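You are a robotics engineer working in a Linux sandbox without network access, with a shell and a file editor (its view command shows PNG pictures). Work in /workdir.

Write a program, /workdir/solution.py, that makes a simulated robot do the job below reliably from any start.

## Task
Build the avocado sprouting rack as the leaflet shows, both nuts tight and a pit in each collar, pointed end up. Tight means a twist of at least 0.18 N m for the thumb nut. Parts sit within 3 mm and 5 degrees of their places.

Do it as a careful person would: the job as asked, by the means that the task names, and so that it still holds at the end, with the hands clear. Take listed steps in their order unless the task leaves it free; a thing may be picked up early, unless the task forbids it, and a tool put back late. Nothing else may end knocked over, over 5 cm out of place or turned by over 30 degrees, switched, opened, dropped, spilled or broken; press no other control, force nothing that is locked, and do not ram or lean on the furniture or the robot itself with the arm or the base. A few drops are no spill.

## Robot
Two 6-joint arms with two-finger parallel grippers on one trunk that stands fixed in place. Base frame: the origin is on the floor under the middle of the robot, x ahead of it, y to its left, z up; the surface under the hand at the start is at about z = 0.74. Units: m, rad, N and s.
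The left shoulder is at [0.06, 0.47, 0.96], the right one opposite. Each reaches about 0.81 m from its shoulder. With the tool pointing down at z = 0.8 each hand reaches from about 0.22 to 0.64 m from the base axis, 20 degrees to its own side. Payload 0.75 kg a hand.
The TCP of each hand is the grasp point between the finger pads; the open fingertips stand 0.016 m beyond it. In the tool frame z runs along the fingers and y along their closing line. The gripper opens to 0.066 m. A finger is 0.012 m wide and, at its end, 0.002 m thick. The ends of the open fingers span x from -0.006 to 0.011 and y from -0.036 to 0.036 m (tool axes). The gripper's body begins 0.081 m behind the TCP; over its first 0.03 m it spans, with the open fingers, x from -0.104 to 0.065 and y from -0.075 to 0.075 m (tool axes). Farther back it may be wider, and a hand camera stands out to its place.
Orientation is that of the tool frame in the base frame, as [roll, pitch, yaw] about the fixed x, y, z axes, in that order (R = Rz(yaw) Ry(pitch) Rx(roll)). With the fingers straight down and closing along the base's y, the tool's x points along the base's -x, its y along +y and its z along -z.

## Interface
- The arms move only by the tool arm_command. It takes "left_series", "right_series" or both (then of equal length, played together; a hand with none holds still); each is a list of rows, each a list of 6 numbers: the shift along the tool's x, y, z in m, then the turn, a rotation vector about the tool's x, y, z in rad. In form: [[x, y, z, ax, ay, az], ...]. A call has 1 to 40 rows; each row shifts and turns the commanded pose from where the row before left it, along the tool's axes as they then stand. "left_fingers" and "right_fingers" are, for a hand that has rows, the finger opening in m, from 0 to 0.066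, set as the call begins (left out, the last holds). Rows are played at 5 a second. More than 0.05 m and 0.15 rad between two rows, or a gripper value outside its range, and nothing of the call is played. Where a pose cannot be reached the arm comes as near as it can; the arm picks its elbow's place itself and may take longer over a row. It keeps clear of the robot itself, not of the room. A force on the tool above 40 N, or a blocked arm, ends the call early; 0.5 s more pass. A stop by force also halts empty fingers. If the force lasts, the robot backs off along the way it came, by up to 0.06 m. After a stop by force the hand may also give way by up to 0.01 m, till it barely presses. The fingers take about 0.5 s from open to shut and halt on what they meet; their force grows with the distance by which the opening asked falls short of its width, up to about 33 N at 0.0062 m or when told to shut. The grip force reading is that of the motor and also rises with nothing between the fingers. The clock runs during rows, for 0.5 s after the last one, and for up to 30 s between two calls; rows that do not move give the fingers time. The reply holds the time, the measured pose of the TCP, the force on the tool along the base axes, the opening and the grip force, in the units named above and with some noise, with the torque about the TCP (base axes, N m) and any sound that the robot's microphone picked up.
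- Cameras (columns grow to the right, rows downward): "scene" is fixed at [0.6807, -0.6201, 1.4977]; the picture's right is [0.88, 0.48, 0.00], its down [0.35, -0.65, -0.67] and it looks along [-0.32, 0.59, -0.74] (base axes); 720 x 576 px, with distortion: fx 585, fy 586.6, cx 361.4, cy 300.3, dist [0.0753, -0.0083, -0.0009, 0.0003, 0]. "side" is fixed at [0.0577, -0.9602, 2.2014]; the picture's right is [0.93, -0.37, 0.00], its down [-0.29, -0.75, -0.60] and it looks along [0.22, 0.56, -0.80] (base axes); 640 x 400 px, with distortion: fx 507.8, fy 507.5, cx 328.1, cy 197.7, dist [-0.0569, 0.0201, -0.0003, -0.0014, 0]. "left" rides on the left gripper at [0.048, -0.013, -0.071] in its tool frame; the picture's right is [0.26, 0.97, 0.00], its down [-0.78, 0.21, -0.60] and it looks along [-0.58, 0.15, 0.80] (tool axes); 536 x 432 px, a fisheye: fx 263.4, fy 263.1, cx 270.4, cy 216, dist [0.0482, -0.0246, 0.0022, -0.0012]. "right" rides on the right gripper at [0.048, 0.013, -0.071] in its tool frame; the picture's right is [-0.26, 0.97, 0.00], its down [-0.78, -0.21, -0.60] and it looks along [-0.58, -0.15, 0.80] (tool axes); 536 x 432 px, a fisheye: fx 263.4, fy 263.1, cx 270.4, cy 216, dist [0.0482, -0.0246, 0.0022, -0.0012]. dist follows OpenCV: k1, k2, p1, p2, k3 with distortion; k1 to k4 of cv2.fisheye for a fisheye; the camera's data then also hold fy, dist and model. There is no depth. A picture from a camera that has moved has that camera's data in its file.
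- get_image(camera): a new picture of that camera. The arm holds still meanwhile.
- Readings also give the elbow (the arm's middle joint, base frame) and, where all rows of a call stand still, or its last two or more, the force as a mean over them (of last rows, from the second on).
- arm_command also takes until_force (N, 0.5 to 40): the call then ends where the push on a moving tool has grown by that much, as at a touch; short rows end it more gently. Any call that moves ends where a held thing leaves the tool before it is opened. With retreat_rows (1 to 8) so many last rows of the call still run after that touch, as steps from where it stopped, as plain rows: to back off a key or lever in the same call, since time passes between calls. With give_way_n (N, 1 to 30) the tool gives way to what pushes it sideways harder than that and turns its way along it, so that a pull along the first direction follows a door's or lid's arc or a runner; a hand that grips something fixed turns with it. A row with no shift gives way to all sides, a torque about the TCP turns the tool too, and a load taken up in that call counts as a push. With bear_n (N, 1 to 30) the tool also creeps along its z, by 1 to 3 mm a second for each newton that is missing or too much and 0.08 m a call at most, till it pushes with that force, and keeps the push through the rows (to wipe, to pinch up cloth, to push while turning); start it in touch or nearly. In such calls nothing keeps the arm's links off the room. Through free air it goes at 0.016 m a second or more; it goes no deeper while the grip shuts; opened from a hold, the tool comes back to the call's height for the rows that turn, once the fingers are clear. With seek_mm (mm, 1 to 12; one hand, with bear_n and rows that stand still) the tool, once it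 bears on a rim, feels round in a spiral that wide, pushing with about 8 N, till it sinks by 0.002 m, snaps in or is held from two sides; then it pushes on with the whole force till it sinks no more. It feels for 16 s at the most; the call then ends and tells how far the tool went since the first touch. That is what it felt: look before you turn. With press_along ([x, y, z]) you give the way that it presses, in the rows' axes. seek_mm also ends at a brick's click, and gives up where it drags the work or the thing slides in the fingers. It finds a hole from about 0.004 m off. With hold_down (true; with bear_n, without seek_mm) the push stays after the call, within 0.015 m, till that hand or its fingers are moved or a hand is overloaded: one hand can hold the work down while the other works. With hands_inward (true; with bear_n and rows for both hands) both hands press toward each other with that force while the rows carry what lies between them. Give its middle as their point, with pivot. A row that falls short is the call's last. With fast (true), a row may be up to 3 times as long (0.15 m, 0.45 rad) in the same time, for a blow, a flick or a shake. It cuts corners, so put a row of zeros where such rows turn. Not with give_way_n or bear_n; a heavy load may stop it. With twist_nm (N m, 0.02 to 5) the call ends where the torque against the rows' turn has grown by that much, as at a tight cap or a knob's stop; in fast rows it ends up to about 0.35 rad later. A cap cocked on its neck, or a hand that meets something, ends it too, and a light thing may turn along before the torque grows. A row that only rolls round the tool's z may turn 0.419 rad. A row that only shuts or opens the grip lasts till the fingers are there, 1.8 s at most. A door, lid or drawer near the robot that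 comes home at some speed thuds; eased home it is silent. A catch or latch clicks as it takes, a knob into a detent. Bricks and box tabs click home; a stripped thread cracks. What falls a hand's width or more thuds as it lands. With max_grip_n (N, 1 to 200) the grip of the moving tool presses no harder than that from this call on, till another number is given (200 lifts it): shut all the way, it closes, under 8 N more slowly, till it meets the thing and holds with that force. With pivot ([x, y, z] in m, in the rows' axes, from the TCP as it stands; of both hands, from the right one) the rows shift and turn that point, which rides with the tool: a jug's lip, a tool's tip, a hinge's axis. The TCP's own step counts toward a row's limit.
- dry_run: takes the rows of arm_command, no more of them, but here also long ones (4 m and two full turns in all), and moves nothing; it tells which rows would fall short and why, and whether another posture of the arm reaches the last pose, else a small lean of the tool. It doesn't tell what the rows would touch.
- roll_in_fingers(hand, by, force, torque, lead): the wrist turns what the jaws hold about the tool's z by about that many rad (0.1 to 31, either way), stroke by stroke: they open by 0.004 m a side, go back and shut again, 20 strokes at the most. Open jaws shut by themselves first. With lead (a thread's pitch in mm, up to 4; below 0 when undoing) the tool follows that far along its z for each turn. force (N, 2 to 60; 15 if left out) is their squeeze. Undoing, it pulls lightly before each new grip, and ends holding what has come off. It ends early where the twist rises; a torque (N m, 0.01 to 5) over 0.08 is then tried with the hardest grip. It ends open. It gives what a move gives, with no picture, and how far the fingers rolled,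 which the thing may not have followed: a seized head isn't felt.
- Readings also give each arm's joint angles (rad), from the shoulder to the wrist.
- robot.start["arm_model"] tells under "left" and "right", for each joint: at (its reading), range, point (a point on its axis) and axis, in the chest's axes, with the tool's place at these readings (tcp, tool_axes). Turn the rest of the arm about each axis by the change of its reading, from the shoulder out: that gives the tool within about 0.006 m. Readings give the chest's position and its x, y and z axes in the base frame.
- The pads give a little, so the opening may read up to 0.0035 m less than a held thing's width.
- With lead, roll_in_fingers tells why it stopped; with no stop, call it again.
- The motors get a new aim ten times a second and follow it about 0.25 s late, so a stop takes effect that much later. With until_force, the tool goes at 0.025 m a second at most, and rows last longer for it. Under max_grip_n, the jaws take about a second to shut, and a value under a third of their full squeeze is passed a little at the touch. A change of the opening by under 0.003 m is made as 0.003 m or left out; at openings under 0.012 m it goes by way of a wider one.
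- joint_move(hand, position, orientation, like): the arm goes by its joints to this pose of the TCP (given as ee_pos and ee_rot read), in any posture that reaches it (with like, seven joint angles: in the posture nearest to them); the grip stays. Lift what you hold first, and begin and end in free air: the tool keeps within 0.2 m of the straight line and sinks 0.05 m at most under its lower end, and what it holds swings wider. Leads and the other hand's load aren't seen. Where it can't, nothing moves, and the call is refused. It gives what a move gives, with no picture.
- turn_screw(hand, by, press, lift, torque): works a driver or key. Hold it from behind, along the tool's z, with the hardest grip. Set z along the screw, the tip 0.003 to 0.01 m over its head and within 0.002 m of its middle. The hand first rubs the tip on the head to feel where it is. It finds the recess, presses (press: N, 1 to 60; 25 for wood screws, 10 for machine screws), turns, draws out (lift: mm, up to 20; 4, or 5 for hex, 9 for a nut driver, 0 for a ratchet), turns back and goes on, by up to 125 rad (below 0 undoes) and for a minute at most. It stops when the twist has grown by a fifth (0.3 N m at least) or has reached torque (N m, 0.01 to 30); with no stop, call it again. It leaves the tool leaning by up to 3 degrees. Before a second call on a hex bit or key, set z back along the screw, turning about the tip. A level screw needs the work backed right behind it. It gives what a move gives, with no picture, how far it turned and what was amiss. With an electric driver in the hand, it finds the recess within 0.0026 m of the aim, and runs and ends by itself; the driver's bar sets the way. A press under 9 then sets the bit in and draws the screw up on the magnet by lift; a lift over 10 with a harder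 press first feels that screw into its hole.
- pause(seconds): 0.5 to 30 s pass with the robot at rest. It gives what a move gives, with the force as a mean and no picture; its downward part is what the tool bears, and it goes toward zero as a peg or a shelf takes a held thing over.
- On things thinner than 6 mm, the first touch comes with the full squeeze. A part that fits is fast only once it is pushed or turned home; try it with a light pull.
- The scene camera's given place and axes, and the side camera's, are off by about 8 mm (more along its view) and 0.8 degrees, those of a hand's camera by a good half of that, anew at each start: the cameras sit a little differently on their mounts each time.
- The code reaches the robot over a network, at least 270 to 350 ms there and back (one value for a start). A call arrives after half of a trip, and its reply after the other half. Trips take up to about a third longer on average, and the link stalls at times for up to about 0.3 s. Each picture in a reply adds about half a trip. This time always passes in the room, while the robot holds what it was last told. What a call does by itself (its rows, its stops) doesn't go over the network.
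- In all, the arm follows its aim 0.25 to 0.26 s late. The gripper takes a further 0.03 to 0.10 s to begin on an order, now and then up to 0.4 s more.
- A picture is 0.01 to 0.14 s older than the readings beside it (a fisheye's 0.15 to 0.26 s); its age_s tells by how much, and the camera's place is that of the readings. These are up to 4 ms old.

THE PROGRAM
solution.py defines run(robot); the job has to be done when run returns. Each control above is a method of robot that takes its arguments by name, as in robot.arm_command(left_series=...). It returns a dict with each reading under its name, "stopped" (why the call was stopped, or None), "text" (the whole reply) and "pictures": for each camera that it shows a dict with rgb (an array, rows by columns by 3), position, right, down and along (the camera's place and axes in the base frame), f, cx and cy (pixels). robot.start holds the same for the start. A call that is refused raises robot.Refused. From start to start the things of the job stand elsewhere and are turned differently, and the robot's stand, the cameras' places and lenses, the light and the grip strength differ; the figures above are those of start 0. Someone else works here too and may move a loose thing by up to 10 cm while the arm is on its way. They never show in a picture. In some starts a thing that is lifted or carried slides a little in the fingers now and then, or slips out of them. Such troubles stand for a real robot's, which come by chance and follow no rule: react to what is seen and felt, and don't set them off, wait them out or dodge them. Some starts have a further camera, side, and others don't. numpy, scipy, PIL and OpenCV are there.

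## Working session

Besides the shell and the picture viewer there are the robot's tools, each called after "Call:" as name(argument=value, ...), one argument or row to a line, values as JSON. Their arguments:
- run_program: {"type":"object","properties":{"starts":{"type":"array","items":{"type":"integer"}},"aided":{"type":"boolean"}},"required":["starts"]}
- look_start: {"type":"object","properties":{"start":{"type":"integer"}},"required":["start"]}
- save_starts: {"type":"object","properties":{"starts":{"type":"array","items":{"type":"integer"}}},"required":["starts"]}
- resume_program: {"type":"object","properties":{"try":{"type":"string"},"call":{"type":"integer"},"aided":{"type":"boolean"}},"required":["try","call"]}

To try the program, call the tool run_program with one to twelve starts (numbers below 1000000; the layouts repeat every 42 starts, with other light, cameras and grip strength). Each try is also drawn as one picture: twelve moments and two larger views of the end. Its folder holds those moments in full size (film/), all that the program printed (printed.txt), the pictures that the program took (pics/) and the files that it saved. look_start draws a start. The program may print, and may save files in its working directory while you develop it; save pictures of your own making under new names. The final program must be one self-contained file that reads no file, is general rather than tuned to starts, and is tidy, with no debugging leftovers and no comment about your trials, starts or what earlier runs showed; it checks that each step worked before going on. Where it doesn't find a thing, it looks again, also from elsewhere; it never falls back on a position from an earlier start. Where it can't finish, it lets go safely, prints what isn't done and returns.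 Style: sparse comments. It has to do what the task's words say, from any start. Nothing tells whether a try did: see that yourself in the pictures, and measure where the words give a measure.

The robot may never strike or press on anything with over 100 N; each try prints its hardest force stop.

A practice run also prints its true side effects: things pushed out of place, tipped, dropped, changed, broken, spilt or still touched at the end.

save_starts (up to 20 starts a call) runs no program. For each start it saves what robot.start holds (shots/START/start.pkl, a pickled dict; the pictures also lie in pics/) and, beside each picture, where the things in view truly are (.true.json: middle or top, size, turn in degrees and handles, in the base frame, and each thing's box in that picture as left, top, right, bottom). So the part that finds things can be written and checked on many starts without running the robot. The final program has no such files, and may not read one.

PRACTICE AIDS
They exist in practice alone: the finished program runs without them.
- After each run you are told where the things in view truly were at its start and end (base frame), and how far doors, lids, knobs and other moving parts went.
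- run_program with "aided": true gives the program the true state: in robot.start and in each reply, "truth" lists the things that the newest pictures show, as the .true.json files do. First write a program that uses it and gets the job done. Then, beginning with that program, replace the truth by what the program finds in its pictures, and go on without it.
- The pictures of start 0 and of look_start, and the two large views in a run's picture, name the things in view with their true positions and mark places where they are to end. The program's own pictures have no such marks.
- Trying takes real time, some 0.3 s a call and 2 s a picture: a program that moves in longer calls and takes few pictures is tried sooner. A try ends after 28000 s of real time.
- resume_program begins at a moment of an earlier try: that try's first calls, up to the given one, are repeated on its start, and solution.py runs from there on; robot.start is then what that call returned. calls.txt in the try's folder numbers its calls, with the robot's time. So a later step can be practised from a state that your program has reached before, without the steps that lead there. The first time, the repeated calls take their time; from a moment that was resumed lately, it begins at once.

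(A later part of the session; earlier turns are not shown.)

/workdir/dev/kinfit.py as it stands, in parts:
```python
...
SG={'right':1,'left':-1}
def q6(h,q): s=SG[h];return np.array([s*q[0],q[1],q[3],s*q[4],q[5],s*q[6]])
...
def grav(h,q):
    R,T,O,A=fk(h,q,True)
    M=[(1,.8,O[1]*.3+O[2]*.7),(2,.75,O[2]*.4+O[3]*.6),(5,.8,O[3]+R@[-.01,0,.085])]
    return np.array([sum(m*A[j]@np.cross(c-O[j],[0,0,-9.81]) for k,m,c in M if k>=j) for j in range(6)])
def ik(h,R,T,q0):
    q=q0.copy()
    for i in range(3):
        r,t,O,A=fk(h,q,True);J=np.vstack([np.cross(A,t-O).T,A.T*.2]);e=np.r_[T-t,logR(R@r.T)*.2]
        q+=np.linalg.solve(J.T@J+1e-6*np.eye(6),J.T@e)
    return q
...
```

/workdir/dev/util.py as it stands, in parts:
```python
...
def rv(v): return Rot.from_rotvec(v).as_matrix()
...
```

View /workdir/tmp/a.png

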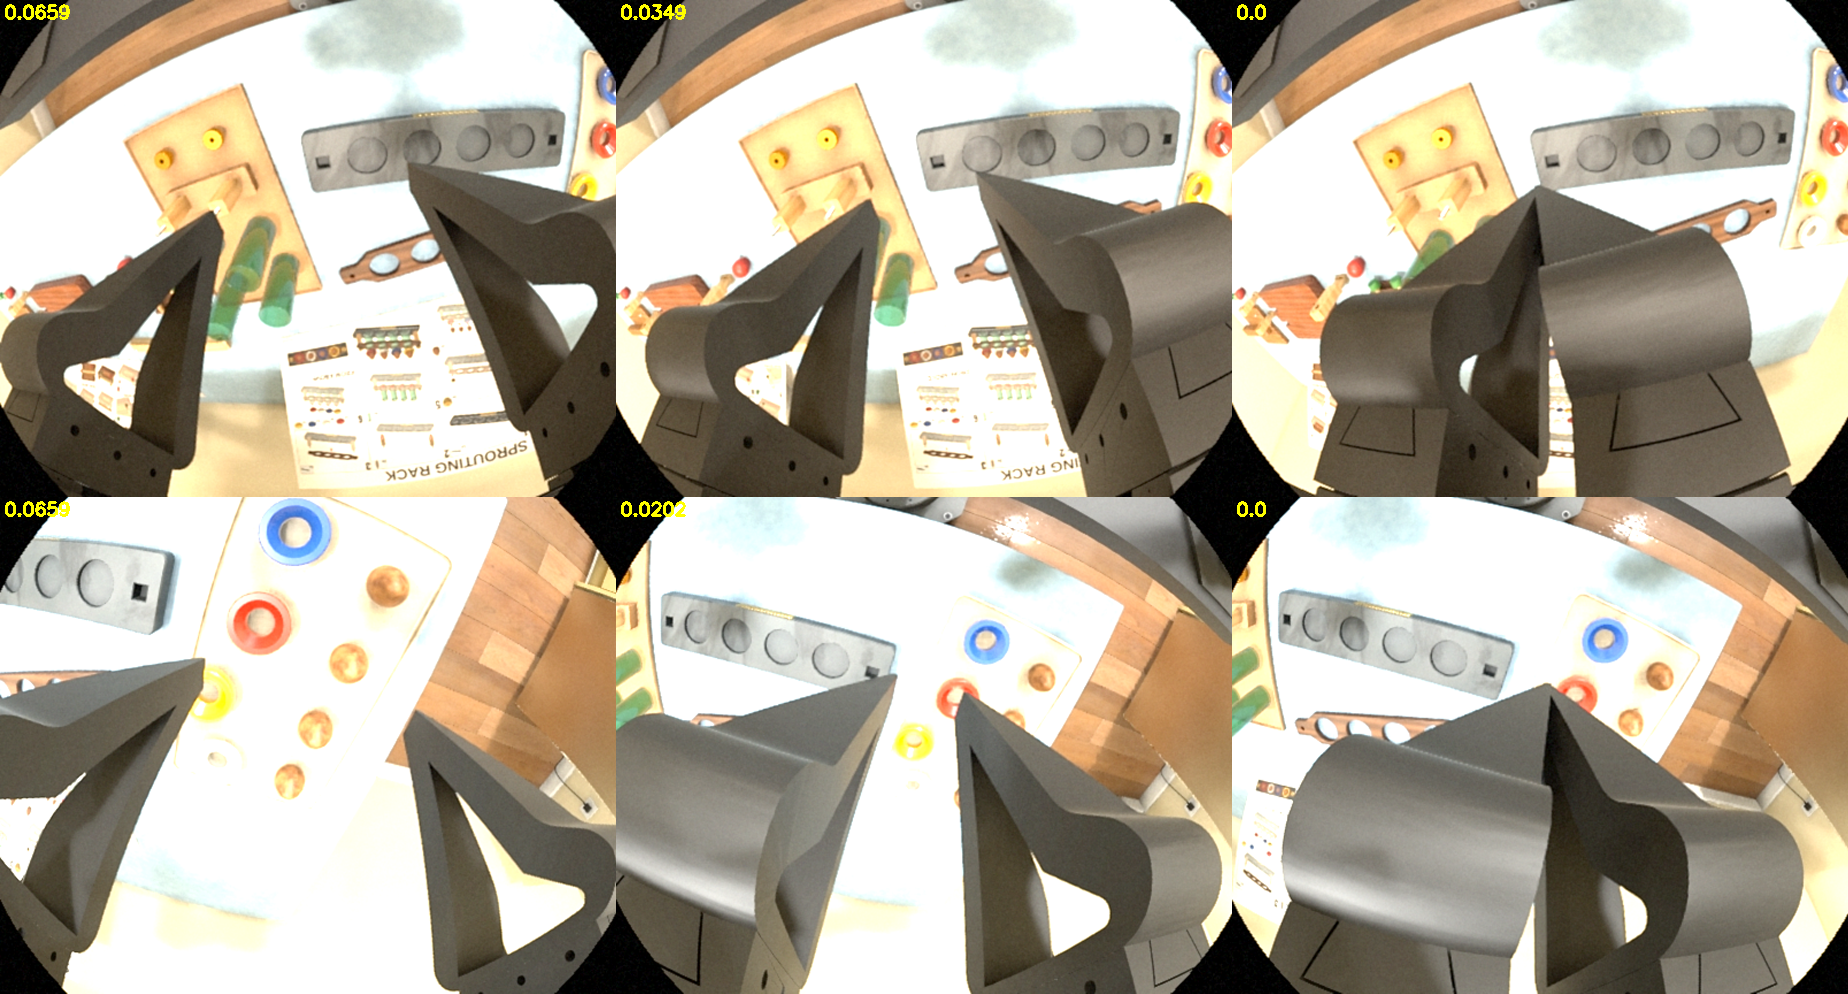

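```bash
cd /workdir/dev; cat > servoid.py <<'E'
from kinfit import *
log=pickle.load(open(f'../runs/{sys.argv[1]}/log.pkl','rb'))
for h in SG:
    def rd(r): return Rot.from_euler('xyz',r[h+'_ee_rot']).as_matrix(),np.array(r[h+'_ee_pos'])
    R0,p0=rd(log[0][2]);R=np.eye(3);p=np.zeros(3);D=[];qp=None
    for n,k,r in log:
        if n!='arm_command' or h+'_series' not in k: continue
        for row in k[h+'_series']: p=p+R@row[:3];R=R@rv(row[3:])
        q=ik(h,*rd(r),q6(h,r[h+'_joint angles']))
        if qp is not None and abs(q-qp).max()>.02: D.append((R,p,q,np.tanh((q-qp)/.01),grav(h,q),r[h+'_contact_force'],q-qp))
        qp=q
    def res(x,show=False):
        o=[]
        for R,p,q,s,g,f,dq in D:
            Ri=rv(x[:3])@R0;qc=ik(h,Ri@R,p0+x[3:6]+Ri@p,q)
            e=qc-q+x[6:12]*g-x[12:18]*s;o.append(e*1000)
            if show: print(((qc-q)*1000).round(1),s.round(0),(e*1000).round(1),f)
        return np.r_[np.concatenate(o),x*10]
    x=least_squares(res,np.zeros(18),loss='soft_l1').x;res(x,h=='right');print(h,x.reshape(3,6),Rot.from_matrix(rv(x[:3])@R0).as_euler('xyz'))
E
python3 servoid.py 004_start0
```

```text
[ -3.9 -21.6   1.5   1.7  -7.5  -5.6] [-1. -1.  1.  1. -1. -1.] [-0.1  0.2  2.7 -0.1 -4.  -0.8] [1.7, 1.0, 0.0]
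[ 3.  -8.2 -1.  -1.8 -3.9  1.1] [ 1.  0.  1. -1. -1.  1.] [-0.7  1.7 -0.4 -1.9 -0.1 -3.6] [1.9, 0.2, -0.5]
[ 5.2  0.5 -9.4 -6.9  1.2 12.1] [ 1.  1.  0. -0. -1.  1.] [ 1.4  1.1 -5.8 -7.9  4.8  7.3] [-0.3, -0.6, 1.8]
[ 3.2 -3.1  1.1  0.4 -3.6  7.1] [ 0.  1.  1. -1. -1.  1.] [ 1.8 -1.3 -0.1  0.7 -0.   2.7] [0.4, 0.0, 1.0]
[  0.6 -21.8 -12.7   1.7   2.8   0.5] [ 0. -1. -1.  1.  1. -0.] [ 0.5  0.1  0.8 -0.4  1.3  1.1] [0.4, 1.0, -1.5]
[ -3.6  -4.8 -14.2   1.7  -4.8  -5. ] [-1.  1. -1.  0.  1. -1.] [ 0.2 -1.7 -0.3  0.  -5.8 -0.2] [-2.2, -1.2, -0.1]
[  1.7 -22.7   1.5   0.9  -8.2  -3.5] [ 1. -1.  1. -1. -1.  1.] [-2.1 -0.3  2.5 -2.1 -2.  -8.4] [2.4, 0.3, -0.6]
[ -8.1 -10.4 -14.7   5.2  -3.8  -7.7] [-1.  1. -1.  1. -1. -1.] [-4.3 -6.4 -0.5 -0.1  2.9 -2.9] [-2.2, -0.5, -0.6]
[  6.2  -6.6 -13.1   3.6  -0.   -1.7] [ 1.  1. -1.  1.  1. -1.] [ 2.4 -1.5  1.5  1.8 -0.9  3.1] [-2.1, -2.0, -0.8]
[ 3.6 -5.9 -2.1  3.3 -6.   7.7] [ 1.  1.  1. -1. -1.  1.] [-0.1  0.5 -0.9  3.  -2.6  2.9] [0.2, 0.6, 1.2]
[-3.2 -5.7  1.   5.5 -5.2  0.6] [ 0.  1.  1.  1. -1.  1.] [-3.3  1.3  1.1  3.  -1.8 -2.4] [0.5, 1.1, 1.1]
[  6.4  -5.6 -18.2  -1.8   1.6  -1.4] [ 1.  1. -1.  1.  1. -1.] [ 2.6  3.3 -4.3 -3.   0.5  3.4] [-2.9, -2.9, -0.5]
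[  3.4 -17.   -5.6  -2.2  -2.6   5.2] [ 1.  1. -1. -1.  1.  1.] [-0.3 -5.8  9.2 -1.2 -3.5  0.4] [-2.6, -2.8, 0.1]
[  6.1 -34.6  -1.7  -1.3  -5.3   9.7] [ 1. -1.  1. -1. -1.  1.] [ 2.9 -4.6  0.4 -1.1  2.3  4.8] [2.2, 2.8, 0.0]
[ -2.3  -5.7 -22.8   2.    3.3  -3.3] [-1.  1.  1.  1. -1. -1.] [  1.5   3.3 -20.7   1.5  11.2   1.5] [-1.1, -2.0, 0.0]
[ -1.7  -9.8 -13.   -3.5  -8.8  -3.7] [-1.  1. -1.  1. -1. -1.] [ 2.1  0.3  0.6 -2.5 -1.4  1.1] [-3.2, -1.4, 0.9]
[ -0.8 -32.2  -6.9   1.3 -10.9   4.7] [ 1. -1.  1. -1. -1.  1.] [-4.6 -1.3 -5.3  2.7 -0.7 -0.1] [-0.1, -0.3, 0.0]
[ -8.7 -19.7 -24.2   3.8   4.7   3.9] [ 1. -1. -1. -1.  1.  1.] [-12.5  10.9  -9.3   2.5   3.2  -0.9] [-1.5, -2.8, -1.5]
[-13.4 -19.2  -0.2   2.9   3.6 -16.8] [-1. -1.  1.  1. -1. -1.] [ -9.6   0.5   1.5   0.1   7.4 -12. ] [2.1, 1.8, 0.2]
right [[ 0.0166 -0.0134 -0.0014  0.0008  0.0004  0.008 ]
 [-0.      0.0024  0.0022 -0.0319  0.018  -0.0039]
 [ 0.0038  0.0107  0.0066  0.0015  0.0023  0.0048]] [ 3.1407 -0.0005 -3.1373]
left [[-0.0196 -0.0175 -0.0007  0.0008 -0.0009  0.01  ]
 [ 0.      0.003   0.004   0.0133  0.0071  0.0452]
 [ 0.0036  0.0127  0.0085  0.001   0.0046  0.0043]] [-3.1377  0.0036  3.1372]
```

```bash
cd /workdir; mkdir -p src; cat > src/a_geom.py <<'E'
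"""Builds the avocado sprouting rack: posts, rail, nuts, vases, collars, pits."""
import cv2
import numpy as np
from scipy.spatial.transform import Rotation

MM = 1e-3
DEG = np.pi / 180
TABLE = 0.74
UP = np.array([0.0, 0.0, 1.0])
SIDE = {"right": 1, "left": -1}
OTHER = {"right": "left", "left": "right"}
OPEN = 0.066


class Failed(Exception):
    """A step that did not work."""


# ---------------------------------------------------------------- geometry

def norm(v):
    return np.linalg.norm(v, axis=-1)


def unit(v):
    return v / (norm(v)[..., None] + 1e-12)


def turn(v):
    return cv2.Rodrigues(np.asarray(v, float))[0]


def turn_of(R):
    return Rotation.from_matrix(R).as_rotvec()


def rot_y(a):
    c, s = np.cos(a), np.sin(a)
    return np.array([[c, 0, s], [0, 1, 0], [-s, 0, c]])


def rot_z(a):
    c, s = np.cos(a), np.sin(a)
    return np.array([[c, -s, 0], [s, c, 0], [0, 0, 1]])


def wrap(a, period=2 * np.pi):
    return (a + period / 2) % period - period / 2


class Pose:
    def __init__(self, p=(0, 0, 0), R=np.eye(3)):
        self.p, self.R = np.array(p, float), np.array(R, float)

    def __matmul__(self, other):
        if isinstance(other, Pose):
            return Pose(self.p + self.R @ other.p, self.R @ other.R)
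        return np.asarray(other) @ self.R.T + self.p

    @property
    def inv(self):
        return Pose(-self.p @ self.R, self.R.T)

    @property
    def yaw(self):
        return np.arctan2(self.R[1, 0], self.R[0, 0])

    @property
    def lean(self):
        return np.arccos(np.clip(self.R[2, 2], -1, 1))

    def shifted(self, d):
        return Pose(self.p + d, self.R)

    def plus(self, x):
        return Pose(self.p + x[:3], turn(x[3:]) @ self.R)

    def minus(self, other):
        return np.r_[self.p - other.p, turn_of(self.R @ other.R.T)]


def upright(p, yaw=0.0):
    return Pose(p, rot_z(yaw))


def tool_pose(p, heading, tilt=0.0):
    """Fingers down, leaning by tilt towards the heading in which the hand camera looks."""
    return Pose(p, rot_z(heading) @ rot_y(np.pi - tilt))


# ---------------------------------------------------------------- kinematics

UPPER_ARM = np.array([0.06, 0.0, 0.3])
FOREARM = 0.3
HAND = 0.1997
Q_LOW = np.array([-3.0, -1.7, 0.3, -3.0, -1.75, -2.95])
Q_HIGH = np.array([3.0, 1.17, 3.0, 3.0, 2.1, 2.95])


def shoulder(hand):
    return np.array([0.06, -0.47 * SIDE[hand], 0.96])


def chain(hand, q):
    """Tool pose, and a point on and the direction of each joint's axis."""
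    R0 = rot_z(q[0])
    R1 = R0 @ rot_y(q[1])
    R2 = R1 @ rot_y(q[2])
    R3 = R2 @ rot_z(q[3])
    R4 = R3 @ rot_y(q[4])
    s = shoulder(hand)
    e = s + R1 @ UPPER_ARM
    w = e + R2[:, 2] * FOREARM
    axes = np.array([UP, R1[:, 1], R2[:, 1], R3[:, 2], R4[:, 1], R4[:, 2]])
    return Pose(w + R4[:, 2] * HAND, R4 @ rot_z(q[5])), np.array([s, s, e, w, w, w]), axes


def forward(hand, q):
    return chain(hand, q)[0]


def inverse(hand, pose, near=None):
    """Joint angles with the elbow up, or None out of reach."""
    w = pose.p - pose.R[:, 2] * HAND - shoulder(hand)
    a, d = norm(UPPER_ARM), norm(w)
    cos = (d * d - a * a - FOREARM ** 2) / (2 * a * FOREARM)
    if abs(cos) >= 1:
        return None
    bend, offset = np.arccos(cos), np.arctan2(UPPER_ARM[0], UPPER_ARM[2])
    q0 = np.arctan2(w[1], w[0])
    q1 = np.arctan2(norm(w[:2]), w[2]) - np.arctan2(FOREARM * np.sin(bend), a + FOREARM * cos) - offset
    q2 = bend + offset
    M = (rot_z(q0) @ rot_y(q1 + q2)).T @ pose.R
    q = np.array([q0, q1, q2, np.arctan2(M[1, 2], M[0, 2]), np.arccos(np.clip(M[2, 2], -1, 1)),
                  np.arctan2(M[2, 1], -M[2, 0])])
    if near is not None:
        flipped = q * [1, 1, 1, 1, -1, 1] + [0, 0, 0, np.pi, 0, np.pi]
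        q = min((near + wrap(c - near) for c in (q, flipped)), key=lambda c: norm(c - near))
    return q


def weight_torque(hand, q):
    tool, points, axes = chain(hand, q)
    masses = ((1, 0.8, 0.3 * points[1] + 0.7 * points[2]), (2, 0.75, 0.4 * points[2] + 0.6 * points[3]),
              (5, 0.8, points[3] + tool.R @ [-0.01, 0, 0.085]))
    torque = np.zeros(6)
    for link, mass, centre in masses:
        arm = centre - points
        torque += (np.arange(6) <= link) * 9.81 * mass * (axes[:, 1] * arm[:, 0] - axes[:, 0] * arm[:, 1])
    return torque


E
cat > src/c_arm.py <<'E'
# ---------------------------------------------------------------- motion

FRICTION = np.array([3.5, 10.0, 7.0, 2.0, 3.0, 4.0]) * 1e-3
SAG = np.array([0.0, 2.7, 3.0, 0.0, 10.0, 0.0]) * 1e-3
STILL = [0.0] * 6


class Arm:
    """One arm, commanded in true poses; what the motors read is mapped through the calibration."""

    def __init__(self, rig, hand):
        self.rig, self.hand = rig, hand
        self.errors = ArmErrors(hand)
        self.slack = np.zeros(6)
        self.held = None
        self.grasp = None

    def reading(self, name):
        return self.rig.last[f"{self.hand}_{name}"]

    @property
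    def q(self):
        a, s = self.reading("joint angles"), SIDE[self.hand]
        rough = np.array([s * a[0], a[1], a[3], s * a[4], a[5], s * a[6]])
        R = Rotation.from_euler("xyz", self.reading("ee_rot")).as_matrix()
        q = inverse(self.hand, Pose(self.reading("ee_pos"), R), rough)
        return rough if q is None else q

    @property
    def pose(self):
        return self.errors.tool(self.q)

    @property
    def width(self):
        return self.reading("grip_width")

    def aim(self, q, slack):
        return forward(self.hand, q + slack - SAG * weight_torque(self.hand, q))

    def play(self, rows, **options):
        options = {f"{self.hand}_fingers" if k == "fingers" else k: v for k, v in options.items()}
        return self.rig.call("arm_command", **{f"{self.hand}_series": rows}, **options)

    def rows(self, goal, step, rest):
        """Straight line to the goal, leading each joint by its friction."""
        q, start = self.q, self.pose
        change = goal.minus(start)
        n = int(np.ceil(max(norm(change[:3]) / step, norm(change[3:]) / (3.3 * step), 1e-6)))
        aims, slack = [self.aim(q, self.slack)], self.slack
        for i in range(1, n + 1):
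            ahead = self.errors.joints(start.plus(change * i / n), q)
            if ahead is None:
                raise Failed(f"out of the {self.hand} arm's reach")
            slack = np.clip(slack + 12 * (ahead - q), -FRICTION, FRICTION)
            q = ahead
            aims.append(self.aim(q, slack))
        if rest:
            slack = np.zeros(6)
            aims += [aims[-1]] * rest + [self.aim(q, slack)]
        steps = [a.inv @ b for a, b in zip(aims, aims[1:])]
        return [[float(v) for v in np.r_[s.p, turn_of(s.R)]] for s in steps], slack

    def move(self, goal, step=0.03, rest=2, **options):
        rows, self.slack = self.rows(goal, step, rest)
        while len(rows) > 40:
            self.play(rows[:30], **options)
            rows = rows[30:]
        return self.play(rows, **options)

    def settle(self, goal, tolerance=0.5 * MM, step=0.03, tries=5):
        for _ in range(tries):
            self.move(goal, step)
            miss = goal.minus(self.pose)
            if norm(miss[:3]) < tolerance and norm(miss[3:]) < 12 * tolerance:
                return True
        return False

    def fingers(self, width, **options):
        return self.play([STILL] * 3, fingers=float(width), **options)


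class Rig:
    """The robot and its latest readings."""

    def __init__(self, robot):
        self.robot, self.last = robot, robot.start
        self.arms = {hand: Arm(self, hand) for hand in SIDE}

    def call(self, name, **arguments):
        reply = getattr(self.robot, name)(**arguments)
        if "left_ee_pos" in reply:
            self.last = reply
        return reply

    def picture(self, camera):
        return self.call("get_image", camera=camera)["pictures"][camera]


E
cat > src/b_errors.py <<'E'
class ArmErrors:
    """Joint offsets, bending under weight and the camera's seat: what separates reading and truth."""

    SPREAD = np.r_[[0.015, 0.015, 0.015, 0.03, 0.03, 0.03], [1e-4, 0.001, 0.002, 0.01, 0.01, 1e-4],
                   [0.004] * 3, [0.007] * 3]

    def __init__(self, hand):
        s = SIDE[hand]
        axes = np.array([[-0.2565 * s, 0.9666, 0], [-0.7763, -0.2058 * s, -0.5958], [-0.5759, -0.1528 * s, 0.8031]])
        self.hand, self.x = hand, np.zeros(len(self.SPREAD))
        self.nominal_mount = Pose([0.048, 0.013 * s, -0.071], Rotation.from_matrix(axes.T).as_matrix())

    def bend(self, q):
        return self.x[:6] + self.x[6:12] * weight_torque(self.hand, q)

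    def tool(self, q):
        return forward(self.hand, q + self.bend(q))

    def joints(self, pose, near):
        q = inverse(self.hand, pose, near)
        return None if q is None else q - self.bend(q)

    @property
    def mount(self):
        return self.nominal_mount.plus(self.x[12:18])

    def camera(self, q):
        return self.tool(q) @ self.mount


E
cat > dev/build.py <<'E'
"""build.py [devfile]: concatenates src/*.py into solution.py (plus a dev tail)"""
import glob,sys
s=''.join(open(f).read() for f in sorted(glob.glob('/workdir/src/*.py'))).rstrip()+'\n'
open('/workdir/dev/sol.py','w').write(s)
for f in sys.argv[1:]: s+='\n\n'+open(f).read()
open('/workdir/solution.py','w').write(s)
E
cat > dev/rec.py <<'E'
import pickle
np.set_printoptions(precision=4,suppress=True,linewidth=160)
class Recorder:
    def __init__(s,robot):
        s._r=robot; s.start=robot.start; s.Refused=robot.Refused; s.log=[('start',{},robot.start)]
    def __getattr__(s,n):
        def f(**k):
            r=getattr(s._r,n)(**k); s.log.append((n,k,r))
            if r.get('stopped'): print('   [stopped]',len(s.log)-1,n,r['stopped'])
            return r
        return f
    def save(s): pickle.dump(s.log,open('log.pkl','wb'))
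E
cat > dev/t_survey.py <<'E'
SURVEY=[(.33,.17,1.0,0,0),(.33,.36,.98,0,0),(.40,.42,.97,50,15),(.52,.36,.98,-40,10),(.52,.25,.97,10,30),(.40,.22,.96,90,0),(.42,.10,.96,120,5),
 (.45,.02,.95,50,35),(.36,.0,.95,10,20),(.34,.08,.95,-45,0),(.30,.2,.95,-90,0),(.30,.30,.95,-20,25),(.30,.28,1.05,40,-20),(.45,.33,.95,150,0),(.40,.15,.94,70,40),(.34,.33,1.0,30,0)]
def run(robot):
    robot=Recorder(robot); rig=Rig(robot)
    try:
        for h,a in rig.arms.items():
            a.move(tool_pose([.3,-.38*SIDE[h],1.02],0))
        for h,a in rig.arms.items():
            s=SIDE[h]
            for x,y,z,hd,t in SURVEY:
                g=tool_pose([x,-s*y,z],s*hd*DEG,t*DEG);out=[]
                for i in range(4):
                    a.move(g);m=g.minus(a.pose);out.append('%.2f/%.2f'%(norm(m[:3])*1e3,norm(m[3:])/DEG))
                print(h,a.q.round(2),out,((inverse(h,g,a.q)-a.q)*1e3).round(1))
                rig.picture(h)
            a.fingers(.03);rig.picture(h);a.fingers(.01);rig.picture(h);a.fingers(OPEN)
            a.move(tool_pose([.3,-.38*SIDE[h],1.02],0))
    finally: robot.save()
E
python3 dev/build.py dev/rec.py dev/t_survey.py; cd dev; python3 -c "
from sol import *
exec(open('t_survey.py').read().split('def run')[0])
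for x,y,z,hd,t in SURVEY:
    g=tool_pose([x,-y,z],hd*DEG,t*DEG);q=inverse('right',g);print(q.round(2),abs(forward('right',q).minus(g)).max().round(8))
"
```

```text
[ 0.84  0.16  1.57 -0.    1.41  0.84] 0.0
[ 0.39 -0.18  2.05 -0.    1.28  0.39] 0.0
[ 0.03 -0.12  2.03  0.22  1.06 -0.93] 0.0
[ 0.3   0.34  1.38 -0.15  1.32  1.02] 0.0
[ 0.51  0.24  1.65 -0.24  0.77  0.47] 0.0
[ 0.63  0.25  1.58  0.    1.31 -0.94] 0.0
[ 0.77  0.57  1.07  0.09  1.48 -1.33] 0.0
[ 0.85  0.48  1.37  0.02  0.68 -0.03] 0.0
[ 1.1   0.59  1.11 -0.29  1.24  0.99] 0.0
[ 0.95  0.45  1.3  -0.    1.39  1.73] 0.0
[ 0.84  0.07  1.86 -0.    1.21  2.41] 0.0
[ 0.89 -0.24  2.27 -0.49  1.01  1.48] 0.0
[ 0.67  0.05  1.58 -0.01  1.86 -0.02] 0.0
[ 0.34  0.23  1.64  0.    1.27 -2.27] 0.0
[ 0.59  0.14  1.98  0.78  0.57 -1.2 ] 0.0
[ 0.46 -0.13  1.92  0.    1.35 -0.06] 0.0
```

Call:
run_program(
  starts=[1,5,8,15],
  aided=true,
)

```text
start 1: the program ran to its end; ended at 319 s after 174 calls; force stops 0; side effects: none; picture: runs/005_start1/film.png
truly, at the start (base frame, m): slate rack base middle [0.412, -0.085, 0.751], turned -91.0 degrees; walnut rail middle [0.561, -0.089, 0.746], turned -90.0 degrees; rack post middle [0.402, -0.348, 0.797], turned -86.0 degrees; rack post middle [0.408, -0.428, 0.797], turned -86.0 degrees; glass vase middle [0.481, -0.34, 0.799], turned 4.0 degrees; yellow pit collar middle [0.483, 0.181, 0.754], turned 1.0 degrees; avocado pit middle [0.328, 0.264, 0.766], turned 1.0 degrees; glass vase middle [0.488, -0.424, 0.799], turned 4.0 degrees; blue pit collar middle [0.319, 0.179, 0.754], turned 1.0 degrees; avocado pit middle [0.403, 0.265, 0.766], turned 1.0 degrees; glass vase middle [0.566, -0.333, 0.799], turned 4.0 degrees; white pit collar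 middle [0.584, 0.185, 0.754], turned 64.0 degrees; avocado pit middle [0.478, 0.266, 0.766], turned 1.0 degrees; glass vase middle [0.573, -0.418, 0.799], turned 4.0 degrees; red pit collar middle [0.401, 0.18, 0.754], turned 1.0 degrees; avocado pit middle [0.553, 0.267, 0.766], turned 1.0 degrees
truly, at the end (base frame, m): slate rack base middle [0.412, -0.085, 0.751], turned -91.0 degrees; walnut rail middle [0.561, -0.089, 0.746], turned -90.0 degrees; rack post middle [0.402, -0.348, 0.797], turned -86.0 degrees; rack post middle [0.408, -0.428, 0.797], turned -86.0 degrees; glass vase middle [0.481, -0.34, 0.799], turned 4.0 degrees; yellow pit collar middle [0.483, 0.181, 0.754], turned 1.0 degrees; avocado pit middle [0.328, 0.264, 0.766], turned 1.0 degrees; glass vase middle [0.488, -0.424, 0.799], turned 4.0 degrees; blue pit collar middle [0.319, 0.179, 0.754], turned 1.0 degrees; avocado pit middle [0.403, 0.265, 0.766], turned 1.0 degrees; glass vase middle [0.566, -0.333, 0.799], turned 4.0 degrees; white pit collar middle [0.584, 0.185, 0.754], turned 64.0 degrees; avocado pit middle [0.478, 0.266, 0.766], turned 1.0 degrees; glass vase middle [0.573, -0.418, 0.799], turned 4.0 degrees; red pit collar middle [0.401, 0.18, 0.754], turned 1.0 degrees; avocado pit middle [0.553, 0.267, 0.766], turned 1.0 degrees
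 '0.79/0.18', '0.42/0.04'] [ 0.8 -0.8  0.  -0.3  0.8  0.2]
right [ 0.34  0.24  1.63  0.    1.27 -2.28] ['1.84/0.43', '1.99/0.39', '1.00/0.28', '0.49/0.17'] [ 0.9 -2.3  2.  -0.5 -2.2  2.6]
right [ 0.59  0.14  1.98  0.78  0.56 -1.2 ] ['2.53/0.32', '1.34/0.16', '1.71/0.24', '1.02/0.29'] [-1.5  1.5 -0.8 -3.4  4.6 -0.1]
right [ 0.47 -0.13  1.93 -0.    1.35 -0.05] ['1.36/0.45', '0.86/0.15', '1.66/0.32', '1.75/0.23'] [-5.1  1.9 -4.1  0.6  2.2 -9.2]
left [-0.84  0.16  1.57 -0.    1.41 -0.84] ['1.22/0.30', '1.68/0.13', '1.59/0.27', '0.63/0.35'] [ 0.3  2.6 -3.5  2.3  6.4  1.5]
left [-0.39 -0.18  2.04 -0.    1.27 -0.38] ['2.18/0.14', '0.79/0.15', '2.30/0.62', '1.76/0.50'] [-0.1  0.8  2.   0.7  5.1 -3.9]
left [-0.03 -0.12  2.04 -0.23  1.05  0.94] ['1.72/0.44', '0.84/0.33', '1.08/0.51', '1.17/0.47'] [-0.1  0.9 -2.   7.2  4.8 -7.7]
left [-0.3   0.34  1.38  0.15  1.32 -1.02] ['1.28/0.30', '1.66/0.37', '1.07/0.48', '1.84/0.44'] [ 0.1 -1.   3.2 -2.5  4.2 -3.1]
left [-0.51  0.24  1.65  0.24  0.77 -0.46] ['1.95/0.47', '1.59/0.37', '1.59/0.42', '0.71/0.33'] [-0.3  0.7 -0.1  3.8 -3.3 -7.5]
left [-0.63  0.25  1.58  0.    1.31  0.94] ['2.03/0.34', '1.08/0.25', '2.03/0.45', '1.07/0.44'] [-1.3  1.  -2.9 -2.2  4.8 -7.6]
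left [-0.77  0.57  1.07 -0.08  1.48  1.34] ['1.45/0.30', '2.88/0.07', '1.43/0.46', '0.91/0.26'] [-0.2  1.   1.1 -1.5 -1.2 -4.1]
left [-0.85  0.49  1.36 -0.02  0.68  0.03] ['4.67/0.54', '0.79/0.19', '1.80/0.31', '1.73/0.20'] [ 0.5 -2.4  6.3 -3.  -0.7  2.8]
left [-1.1   0.59  1.12  0.3   1.23 -0.99] ['3.58/0.41', '1.17/0.24', '3.27/0.29', '1.71/0.32'] [ 0.9  0.7 -7.9 -3.9  9.4  0.3]
left [-0.95  0.45  1.3   0.    1.39 -1.73] ['4.51/0.56', '0.73/0.27', '0.91/0.21', '1.24/0.27'] [-0.3  1.  -0.6 -2.4 -4.4  0.3]
left [-0.84  0.07  1.86  0.    1.21 -2.41] ['3.52/0.31', '2.92/0.35', '2.39/0.35', '1.18/0.23'] [-0.6 -0.2  2.7 -3.5 -2.3 -1.6]
left [-0.89 -0.23  2.27  0.49  1.01 -1.48] ['1.17/0.48', '3.14/0.69', '3.43/0.79', '2.63/0.71'] [ -4.  -10.9   3.    5.4  -1.9  -4.7]
left [-0.67  0.05  1.58  0.01  1.86  0.03] ['1.24/0.54', '0.99/0.12', '1.09/0.23', '0.44/0.15'] [-0.3 -0.2  0.8  1.  -2.6 -1.3]
left [-0.34  0.23  1.64 -0.    1.28  2.28] ['0.88/0.44', '1.50/0.48', '0.79/0.33', '0.93/0.32'] [ 0.2 -0.4  1.2  0.8 -6.2 -1.7]
left [-0.59  0.14  1.98 -0.78  0.58  1.2 ] ['2.54/0.49', '0.54/0.18', '1.03/0.38', '1.53/0.47'] [ 0.4 -1.2  0.2  5.7 -5.9 -0.9]
left [-0.46 -0.13  1.93  0.    1.35  0.06] ['1.11/0.23', '2.63/0.62', '2.47/0.73', '1.87/0.45'] [ 1.  -1.3 -3.1 -4.1 -2.4  1.9]

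start 5: the program ran to its end; ended at 329 s after 174 calls; force stops 0; side effects: none; picture: runs/005_start5/film.png
truly, at the start (base frame, m): slate rack base middle [0.402, 0.019, 0.751], turned -88.0 degrees; walnut rail middle [0.522, 0.017, 0.746], turned -91.0 degrees; rack post middle [0.381, -0.24, 0.797], turned -87.0 degrees; rack post middle [0.384, -0.32, 0.797], turned -87.0 degrees; glass vase middle [0.46, -0.233, 0.799], turned 3.0 degrees; yellow pit collar middle [0.482, 0.277, 0.754], turned 3.0 degrees; avocado pit middle [0.325, 0.354, 0.766], turned 3.0 degrees; glass vase middle [0.464, -0.318, 0.799], turned 3.0 degrees; blue pit collar middle [0.319, 0.268, 0.754], turned 3.0 degrees; avocado pit middle [0.4, 0.357, 0.766], turned 3.0 degrees; glass vase middle [0.545, -0.229, 0.799], turned 3.0 degrees; white pit collar middle [0.564, 0.281, 0.754], turned 3.0 degrees; avocado pit middle [0.475, 0.361, 0.766], turned 3.0 degrees; glass vase middle [0.549, -0.314, 0.799], turned 3.0 degrees; red pit collar middle [0.4, 0.272, 0.754], turned 3.0 degrees; avocado pit middle [0.549, 0.365, 0.766], turned 3.0 degrees
truly, at the end (base frame, m): slate rack base middle [0.402, 0.019, 0.751], turned -88.0 degrees; walnut rail middle [0.522, 0.017, 0.746], turned -91.0 degrees; rack post middle [0.381, -0.24, 0.797], turned -87.0 degrees; rack post middle [0.384, -0.32, 0.797], turned -87.0 degrees; glass vase middle [0.46, -0.233, 0.799], turned 3.0 degrees; yellow pit collar middle [0.482, 0.277, 0.754], turned 3.0 degrees; avocado pit middle [0.325, 0.354, 0.766], turned 3.0 degrees; glass vase middle [0.464, -0.318, 0.799], turned 3.0 degrees; blue pit collar middle [0.319, 0.268, 0.754], turned 3.0 degrees; avocado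 pit middle [0.4, 0.357, 0.766], turned 3.0 degrees; glass vase middle [0.545, -0.229, 0.799], turned 3.0 degrees; white pit collar middle [0.564, 0.281, 0.754], turned 3.0 degrees; avocado pit middle [0.475, 0.361, 0.766], turned 3.0 degrees; glass vase middle [0.549, -0.314, 0.799], turned 3.0 degrees; red pit collar middle [0.4, 0.272, 0.754], turned 3.0 degrees; avocado pit middle [0.549, 0.365, 0.766], turned 3.0 degrees
0.50', '1.76/0.24', '2.42/0.42'] [-0.6  7.9 -0.9 -1.5  0.   0.5]
right [ 0.35  0.23  1.64  0.    1.27 -2.28] ['2.06/0.39', '1.12/0.15', '1.45/0.13', '1.23/0.33'] [-0.8  1.  -0.8 -3.8  4.   1.9]
right [ 0.59  0.14  1.98  0.78  0.57 -1.21] ['2.79/0.51', '0.22/0.45', '0.54/0.26', '0.64/0.32'] [ 0.4 -1.7  1.  -6.6 -2.6  9.9]
right [ 0.46 -0.13  1.92 -0.    1.35 -0.06] ['3.86/0.12', '1.85/0.57', '2.75/0.69', '1.57/0.31'] [ 0.4 -1.1 -2.6  3.9 -0.1 -0.4]
left [-0.84  0.16  1.57 -0.    1.41 -0.84] ['1.13/0.25', '0.90/0.15', '0.95/0.10', '1.08/0.24'] [-0.2 -0.1 -2.5  0.9  6.7  0.2]
left [-0.39 -0.18  2.05  0.    1.28 -0.39] ['4.40/0.24', '2.23/0.36', '2.05/0.44', '1.99/0.28'] [ 3.5 -4.3 -2.3 -2.3  2.4  5.7]
left [-0.03 -0.11  2.03 -0.22  1.05  0.94] ['1.75/0.19', '1.59/0.03', '2.60/0.38', '1.94/0.37'] [ 0.9 -4.5  4.1  0.5  3.5 -5.1]
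left [-0.3   0.34  1.39  0.15  1.33 -1.02] ['3.33/0.20', '1.12/0.26', '1.46/0.17', '2.13/0.29'] [ 1.7  2.7 -5.8  1.1 -1.9  0.3]
left [-0.51  0.24  1.65  0.24  0.77 -0.46] ['2.16/0.20', '1.21/0.27', '0.81/0.21', '0.91/0.51'] [ 1.4 -0.4  0.4  0.   1.6 -7.5]
left [-0.63  0.25  1.58  0.    1.32  0.93] ['3.31/0.55', '2.38/0.27', '1.84/0.41', '1.46/0.40'] [-1.7 -1.3  4.7 -2.  -9.2  2. ]
left [-0.77  0.57  1.07 -0.09  1.47  1.33] ['1.57/0.65', '1.62/0.29', '0.83/0.29', '2.53/0.39'] [ 2.8 -2.3  0.4  0.1  8.9  2.4]
left [-0.85  0.48  1.37 -0.02  0.68  0.03] ['1.98/0.54', '1.22/0.39', '1.88/0.34', '1.02/0.20'] [-1.   0.5 -2.9  4.8  0.4 -2.9]
left [-1.1   0.59  1.11  0.29  1.25 -0.99] ['5.67/0.16', '2.30/0.38', '1.30/0.23', '0.84/0.31'] [-0.3 -2.   2.4  1.6 -5.5 -0.9]
left [-0.95  0.46  1.29  0.    1.4  -1.73] ['2.34/0.54', '0.98/0.34', '2.53/0.45', '1.24/0.24'] [-1.9 -3.8  5.2 -1.4 -5.3 -1.4]
left [-0.84  0.07  1.86  0.01  1.21 -2.41] ['3.08/0.27', '1.50/0.14', '0.37/0.43', '2.06/0.40'] [-0.4  1.2  3.4 -6.  -1.  -0.5]
left [-0.89 -0.24  2.27  0.49  1.01 -1.49] ['1.59/0.50', '1.46/0.55', '1.00/0.41', '1.75/0.40'] [-1.1  5.2 -0.1 -2.5 -0.4  3.3]
left [-0.68  0.05  1.58  0.01  1.86  0.03] ['2.35/0.60', '0.78/0.25', '0.46/0.32', '0.97/0.37'] [ 0.5 -3.8  0.9 -0.2 -1.  -4.7]
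left [-0.35  0.23  1.64 -0.    1.27  2.27] ['1.17/0.56', '1.19/0.36', '0.64/0.26', '0.91/0.15'] [ 0.9 -0.7  1.   2.7 -0.4  0.5]
left [-0.59  0.14  1.98 -0.77  0.57  1.2 ] ['1.14/0.14', '1.17/0.32', '1.42/0.51', '0.44/0.51'] [ 2.2  0.2  1.6 -8.8 -0.5  1.5]
left [-0.46 -0.13  1.92 -0.    1.35  0.06] ['2.20/0.55', '1.05/0.27', '0.90/0.19', '0.64/0.19'] [ 0.5 -2.4  1.2  1.5 -0.9  2.2]

start 8: the program ran to its end; ended at 317 s after 174 calls; force stops 0; side effects: none; picture: runs/005_start8/film.png
truly, at the start (base frame, m): slate rack base middle [0.504, -0.128, 0.751], turned -87.0 degrees; walnut rail middle [0.655, -0.138, 0.746], turned -94.0 degrees; rack post middle [0.48, -0.394, 0.797], turned -92.0 degrees; rack post middle [0.478, -0.474, 0.797], turned -92.0 degrees; glass vase middle [0.56, -0.394, 0.799], turned -2.0 degrees; yellow pit collar middle [0.603, 0.141, 0.754], turned 7.0 degrees; avocado pit middle [0.44, 0.208, 0.766], turned 7.0 degrees; glass vase middle [0.558, -0.479, 0.799], turned -2.0 degrees; blue pit collar middle [0.44, 0.122, 0.754], turned 7.0 degrees; avocado pit middle [0.515, 0.217, 0.766], turned 7.0 degrees; glass vase middle [0.645, -0.396, 0.799], turned -2.0 degrees; white pit collar middle [0.684, 0.151, 0.754], turned 7.0 degrees; avocado pit middle [0.589, 0.225, 0.766], turned 7.0 degrees; glass vase middle [0.642, -0.481, 0.799], turned -2.0 degrees; red pit collar middle [0.521, 0.132, 0.754], turned 7.0 degrees; avocado pit middle [0.664, 0.234, 0.766], turned 7.0 degrees
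truly, at the end (base frame, m): slate rack base middle [0.504, -0.128, 0.751], turned -87.0 degrees; walnut rail middle [0.655, -0.138, 0.746], turned -94.0 degrees; rack post middle [0.48, -0.394, 0.797], turned -92.0 degrees; rack post middle [0.478, -0.474, 0.797], turned -92.0 degrees; glass vase middle [0.56, -0.394, 0.799], turned -2.0 degrees; yellow pit collar middle [0.603, 0.141, 0.754], turned 7.0 degrees; avocado pit middle [0.44, 0.208, 0.766], turned 7.0 degrees; glass vase middle [0.558, -0.479, 0.799], turned -2.0 degrees; blue pit collar middle [0.44, 0.122, 0.754], turned 7.0 degrees; avocado pit middle [0.515, 0.217, 0.766], turned 7.0 degrees; glass vase middle [0.645, -0.396, 0.799], turned -2.0 degrees; white pit collar middle [0.684, 0.151, 0.754], turned 7.0 degrees; avocado pit middle [0.589, 0.225, 0.766], turned 7.0 degrees; glass vase middle [0.642, -0.481, 0.799], turned -2.0 degrees; red pit collar middle [0.521, 0.132, 0.754], turned 7.0 degrees; avocado pit middle [0.664, 0.234, 0.766], turned 7.0 degrees
0.04', '0.81/0.08', '1.12/0.20'] [ 0.1 -1.2  3.8 -1.5  0.4  0.2]
right [ 0.34  0.23  1.64  0.01  1.27 -2.28] ['1.14/0.30', '1.00/0.41', '1.10/0.24', '1.33/0.40'] [ 0.1  0.1 -0.8 -7.   2.4  3.8]
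right [ 0.59  0.14  1.98  0.78  0.57 -1.21] ['2.79/0.55', '1.12/0.65', '1.02/0.46', '1.76/0.37'] [-0.3  1.6 -4.9 -5.8 -1.1 11.1]
right [ 0.47 -0.13  1.93 -0.    1.35 -0.06] ['1.17/0.33', '1.37/0.51', '1.84/0.57', '2.74/0.63'] [-2.5 -0.6 -5.2  4.3 -4.  -0.5]
left [-0.84  0.16  1.57  0.    1.41 -0.84] ['3.01/0.25', '1.91/0.68', '1.22/0.36', '0.73/0.20'] [ 0.5 -0.6  1.2 -1.9  1.9 -0.8]
left [-0.39 -0.19  2.05  0.    1.28 -0.39] ['1.74/0.26', '1.22/0.53', '1.69/0.31', '0.79/0.28'] [ 3.3  3.6 -2.6 -2.7  1.2  0.5]
left [-0.03 -0.11  2.03 -0.22  1.06  0.93] ['1.66/0.32', '1.32/0.48', '2.42/0.63', '2.14/0.36'] [-2.3 -4.9  0.  -2.3  1.8  2.9]
left [-0.3   0.34  1.39  0.15  1.32 -1.03] ['2.79/0.59', '1.84/0.63', '1.46/0.58', '1.73/0.33'] [-0.9 -1.7 -1.6 -1.5  7.7  3.3]
left [-0.51  0.24  1.65  0.24  0.76 -0.47] ['0.52/0.25', '0.55/0.11', '1.94/0.51', '1.00/0.26'] [-0.  -0.3  1.3 -0.5  2.5 -2.5]
left [-0.63  0.25  1.57 -0.    1.31  0.94] ['2.42/0.31', '0.58/0.21', '1.95/0.54', '3.12/0.65'] [-0.2 -1.   5.9  3.5  5.7 -2.9]
left [-0.76  0.58  1.07 -0.09  1.48  1.33] ['2.99/0.41', '0.94/0.12', '2.15/0.23', '2.96/0.34'] [-1.7 -6.8  2.2  2.5  1.8  2.4]
left [-0.85  0.48  1.38 -0.02  0.68  0.03] ['1.92/0.40', '3.24/0.71', '1.77/0.23', '3.25/0.29'] [ 1.   8.9 -6.1 -0.4  0.3 -2.9]
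left [-1.1   0.59  1.11  0.29  1.23 -0.99] ['3.39/0.17', '1.08/0.23', '1.40/0.25', '1.04/0.23'] [-0.1 -0.6 -1.4  0.2  6.   0.3]
left [-0.95  0.45  1.29  0.    1.39 -1.74] ['2.68/0.23', '1.41/0.25', '1.88/0.34', '2.27/0.24'] [ 0.7 -2.6  9.2 -0.6 -3.1  3. ]
left [-0.84  0.07  1.86  0.    1.22 -2.41] ['1.85/0.53', '0.50/0.20', '0.73/0.15', '0.81/0.27'] [-1.  -0.1  0.4 -0.9 -3.7 -3.9]
left [-0.89 -0.25  2.28  0.5   1.01 -1.48] ['1.53/0.53', '0.58/0.16', '2.33/0.71', '2.52/0.57'] [-0.3  8.2 -1.  -4.9  1.5 -1.9]
left [-0.67  0.05  1.58  0.01  1.85  0.02] ['2.35/0.55', '1.10/0.50', '0.59/0.25', '1.21/0.53'] [-1.7  4.9 -0.4  0.8  4.5 -0. ]
left [-0.34  0.23  1.64 -0.    1.27  2.27] ['1.37/0.36', '1.37/0.36', '1.77/0.34', '0.32/0.22'] [-1.  -0.   0.   1.1  1.2  2.1]
left [-0.59  0.14  1.98 -0.78  0.58  1.2 ] ['0.78/0.09', '1.40/0.25', '0.60/0.31', '2.04/0.54'] [ 0.2  0.5 -0.7  0.6 -9.1 -1.9]
left [-0.46 -0.13  1.93  0.    1.35  0.05] ['1.69/0.34', '2.68/0.71', '2.37/0.66', '1.62/0.49'] [-1.1  0.2 -3.3 -0.7 -1.9  6. ]

start 15: the program ran to its end; ended at 315 s after 174 calls; force stops 0; side effects: none; picture: runs/005_start15/film.png
truly, at the start (base frame, m): slate rack base middle [0.552, -0.088, 0.751], turned -86.0 degrees; walnut rail middle [0.649, -0.09, 0.746], turned -90.0 degrees; rack post middle [0.495, -0.344, 0.797], turned -91.0 degrees; rack post middle [0.494, -0.424, 0.797], turned -91.0 degrees; glass vase middle [0.575, -0.343, 0.799], turned -1.0 degrees; yellow pit collar middle [0.575, 0.194, 0.754], turned 0.0 degrees; avocado pit middle [0.421, 0.28, 0.766], turned 0.0 degrees; glass vase middle [0.574, -0.428, 0.799], turned -1.0 degrees; blue pit collar middle [0.411, 0.195, 0.754], turned 0.0 degrees; avocado pit middle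 [0.496, 0.28, 0.766], turned 0.0 degrees; glass vase middle [0.66, -0.345, 0.799], turned -1.0 degrees; white pit collar middle [0.657, 0.194, 0.754], turned 0.0 degrees; avocado pit middle [0.571, 0.279, 0.766], turned 0.0 degrees; glass vase middle [0.659, -0.43, 0.799], turned -1.0 degrees; red pit collar middle [0.493, 0.195, 0.754], turned 0.0 degrees; avocado pit middle [0.646, 0.279, 0.766], turned 0.0 degrees
truly, at the end (base frame, m): slate rack base middle [0.552, -0.088, 0.751], turned -86.0 degrees; walnut rail middle [0.649, -0.09, 0.746], turned -90.0 degrees; rack post middle [0.495, -0.344, 0.797], turned -91.0 degrees; rack post middle [0.494, -0.424, 0.797], turned -91.0 degrees; glass vase middle [0.575, -0.343, 0.799], turned -1.0 degrees; yellow pit collar middle [0.575, 0.194, 0.754], turned 0.0 degrees; avocado pit middle [0.421, 0.28, 0.766], turned 0.0 degrees; glass vase middle [0.574, -0.428, 0.799], turned -1.0 degrees; blue pit collar middle [0.411, 0.195, 0.754], turned 0.0 degrees; avocado pit middle [0.496, 0.28, 0.766], turned 0.0 degrees; glass vase middle [0.66, -0.345, 0.799], turned -1.0 degrees; white pit collar middle [0.657, 0.194, 0.754], turned 0.0 degrees; avocado pit middle [0.571, 0.279, 0.766], turned 0.0 degrees; glass vase middle [0.659, -0.43, 0.799], turned -1.0 degrees; red pit collar middle [0.493, 0.195, 0.754], turned 0.0 degrees; avocado pit middle [0.646, 0.279, 0.766], turned 0.0 degrees
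'1.65/0.13', '1.70/0.18', '1.52/0.16'] [ 2.2 -2.4  2.8  1.8  1.7  1.1]
right [ 0.34  0.23  1.63 -0.    1.28 -2.27] ['1.85/0.21', '1.46/0.48', '1.70/0.60', '0.94/0.32'] [ 0.1 -0.9  2.   3.8 -5.4 -0.4]
right [ 0.6   0.14  1.98  0.78  0.56 -1.2 ] ['3.06/0.37', '2.12/0.33', '1.77/0.27', '1.76/0.35'] [-3.9  0.2  0.4 -3.1  4.9  3.9]
right [ 0.46 -0.13  1.92  0.    1.35 -0.06] ['1.32/0.19', '1.48/0.54', '1.91/0.45', '0.32/0.23'] [ 0.7 -1.7  0.8 -1.5 -1.2 -2. ]
left [-0.84  0.16  1.57  0.    1.41 -0.84] ['2.83/0.58', '1.34/0.32', '0.90/0.23', '0.98/0.30'] [ 2.8  0.6 -2.1 -2.7  6.1  3.8]
left [-0.39 -0.19  2.05 -0.    1.28 -0.39] ['1.47/0.44', '0.93/0.36', '3.69/0.87', '2.28/0.52'] [0.2 7.  0.6 2.6 1.1 1. ]
left [-0.03 -0.12  2.04 -0.23  1.06  0.94] ['1.66/0.34', '1.81/0.24', '1.57/0.25', '0.88/0.11'] [-1.8  0.5 -3.2  2.9  1.7 -3.6]
left [-0.3   0.34  1.38  0.16  1.32 -1.03] ['1.32/0.36', '1.03/0.13', '1.53/0.33', '0.88/0.31'] [ 1.  -0.2  0.6 -4.7  2.5  2.5]
left [-0.51  0.24  1.65  0.24  0.77 -0.47] ['1.67/0.20', '3.35/0.96', '2.38/0.66', '1.45/0.27'] [ 0.1  2.7 -1.6 -0.7 -5.4 -1.4]
left [-0.63  0.25  1.58  0.    1.31  0.94] ['1.75/0.22', '1.16/0.27', '0.46/0.11', '0.65/0.12'] [ 0.2  0.8 -1.6 -1.3 -0.9  0.7]
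left [-0.77  0.57  1.07 -0.09  1.48  1.33] ['1.58/0.17', '1.35/0.28', '2.94/0.03', '1.18/0.32'] [ 0.7 -3.7  3.1  1.  -4.8  0.3]
left [-0.85  0.49  1.37 -0.01  0.68  0.02] ['6.75/0.87', '3.45/0.56', '2.20/0.47', '1.14/0.29'] [ 0.4 -2.8  2.4 -5.8 -2.3  7.3]
left [-1.1   0.59  1.11  0.29  1.23 -1.  ] ['1.71/0.17', '1.21/0.43', '1.92/0.29', '1.10/0.34'] [-0.1  0.2 -0.3  0.2  5.9  1.7]
left [-0.95  0.45  1.29 -0.    1.39 -1.73] ['2.53/0.56', '2.22/0.26', '3.13/0.64', '2.49/0.41'] [-1.8 -1.4  7.6  3.1 -0.1 -4.1]
left [-0.84  0.07  1.86  0.    1.21 -2.42] ['2.28/0.36', '1.56/0.36', '0.73/0.24', '0.63/0.26'] [-0.5  0.9 -1.9 -1.5  4.9  1.8]
left [-0.89 -0.23  2.27  0.49  1.02 -1.49] ['2.39/0.20', '3.09/0.46', '0.94/0.30', '1.26/0.60'] [-2.4 -4.6  1.6  3.7 -3.5  3.9]
left [-0.68  0.05  1.58  0.01  1.86  0.03] ['1.62/0.53', '1.49/0.33', '1.93/0.41', '1.14/0.55'] [ 2.4 -4.2  0.3 -1.2 -4.9 -1.3]
left [-0.34  0.23  1.64  0.    1.27  2.27] ['1.25/0.10', '2.02/0.52', '1.08/0.32', '0.77/0.31'] [ 0.1  1.1 -1.3 -2.9  4.6  2.4]
left [-0.59  0.14  1.98 -0.77  0.57  1.2 ] ['1.75/0.30', '1.84/0.24', '1.64/0.30', '1.12/0.24'] [-0.6  0.9 -1.6 -6.   1.3  2.8]
left [-0.47 -0.13  1.92 -0.    1.35  0.06] ['1.24/0.34', '2.16/0.46', '0.88/0.21', '0.64/0.17'] [ 1.4 -1.  -0.   0.5 -1.1 -0.7]
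```

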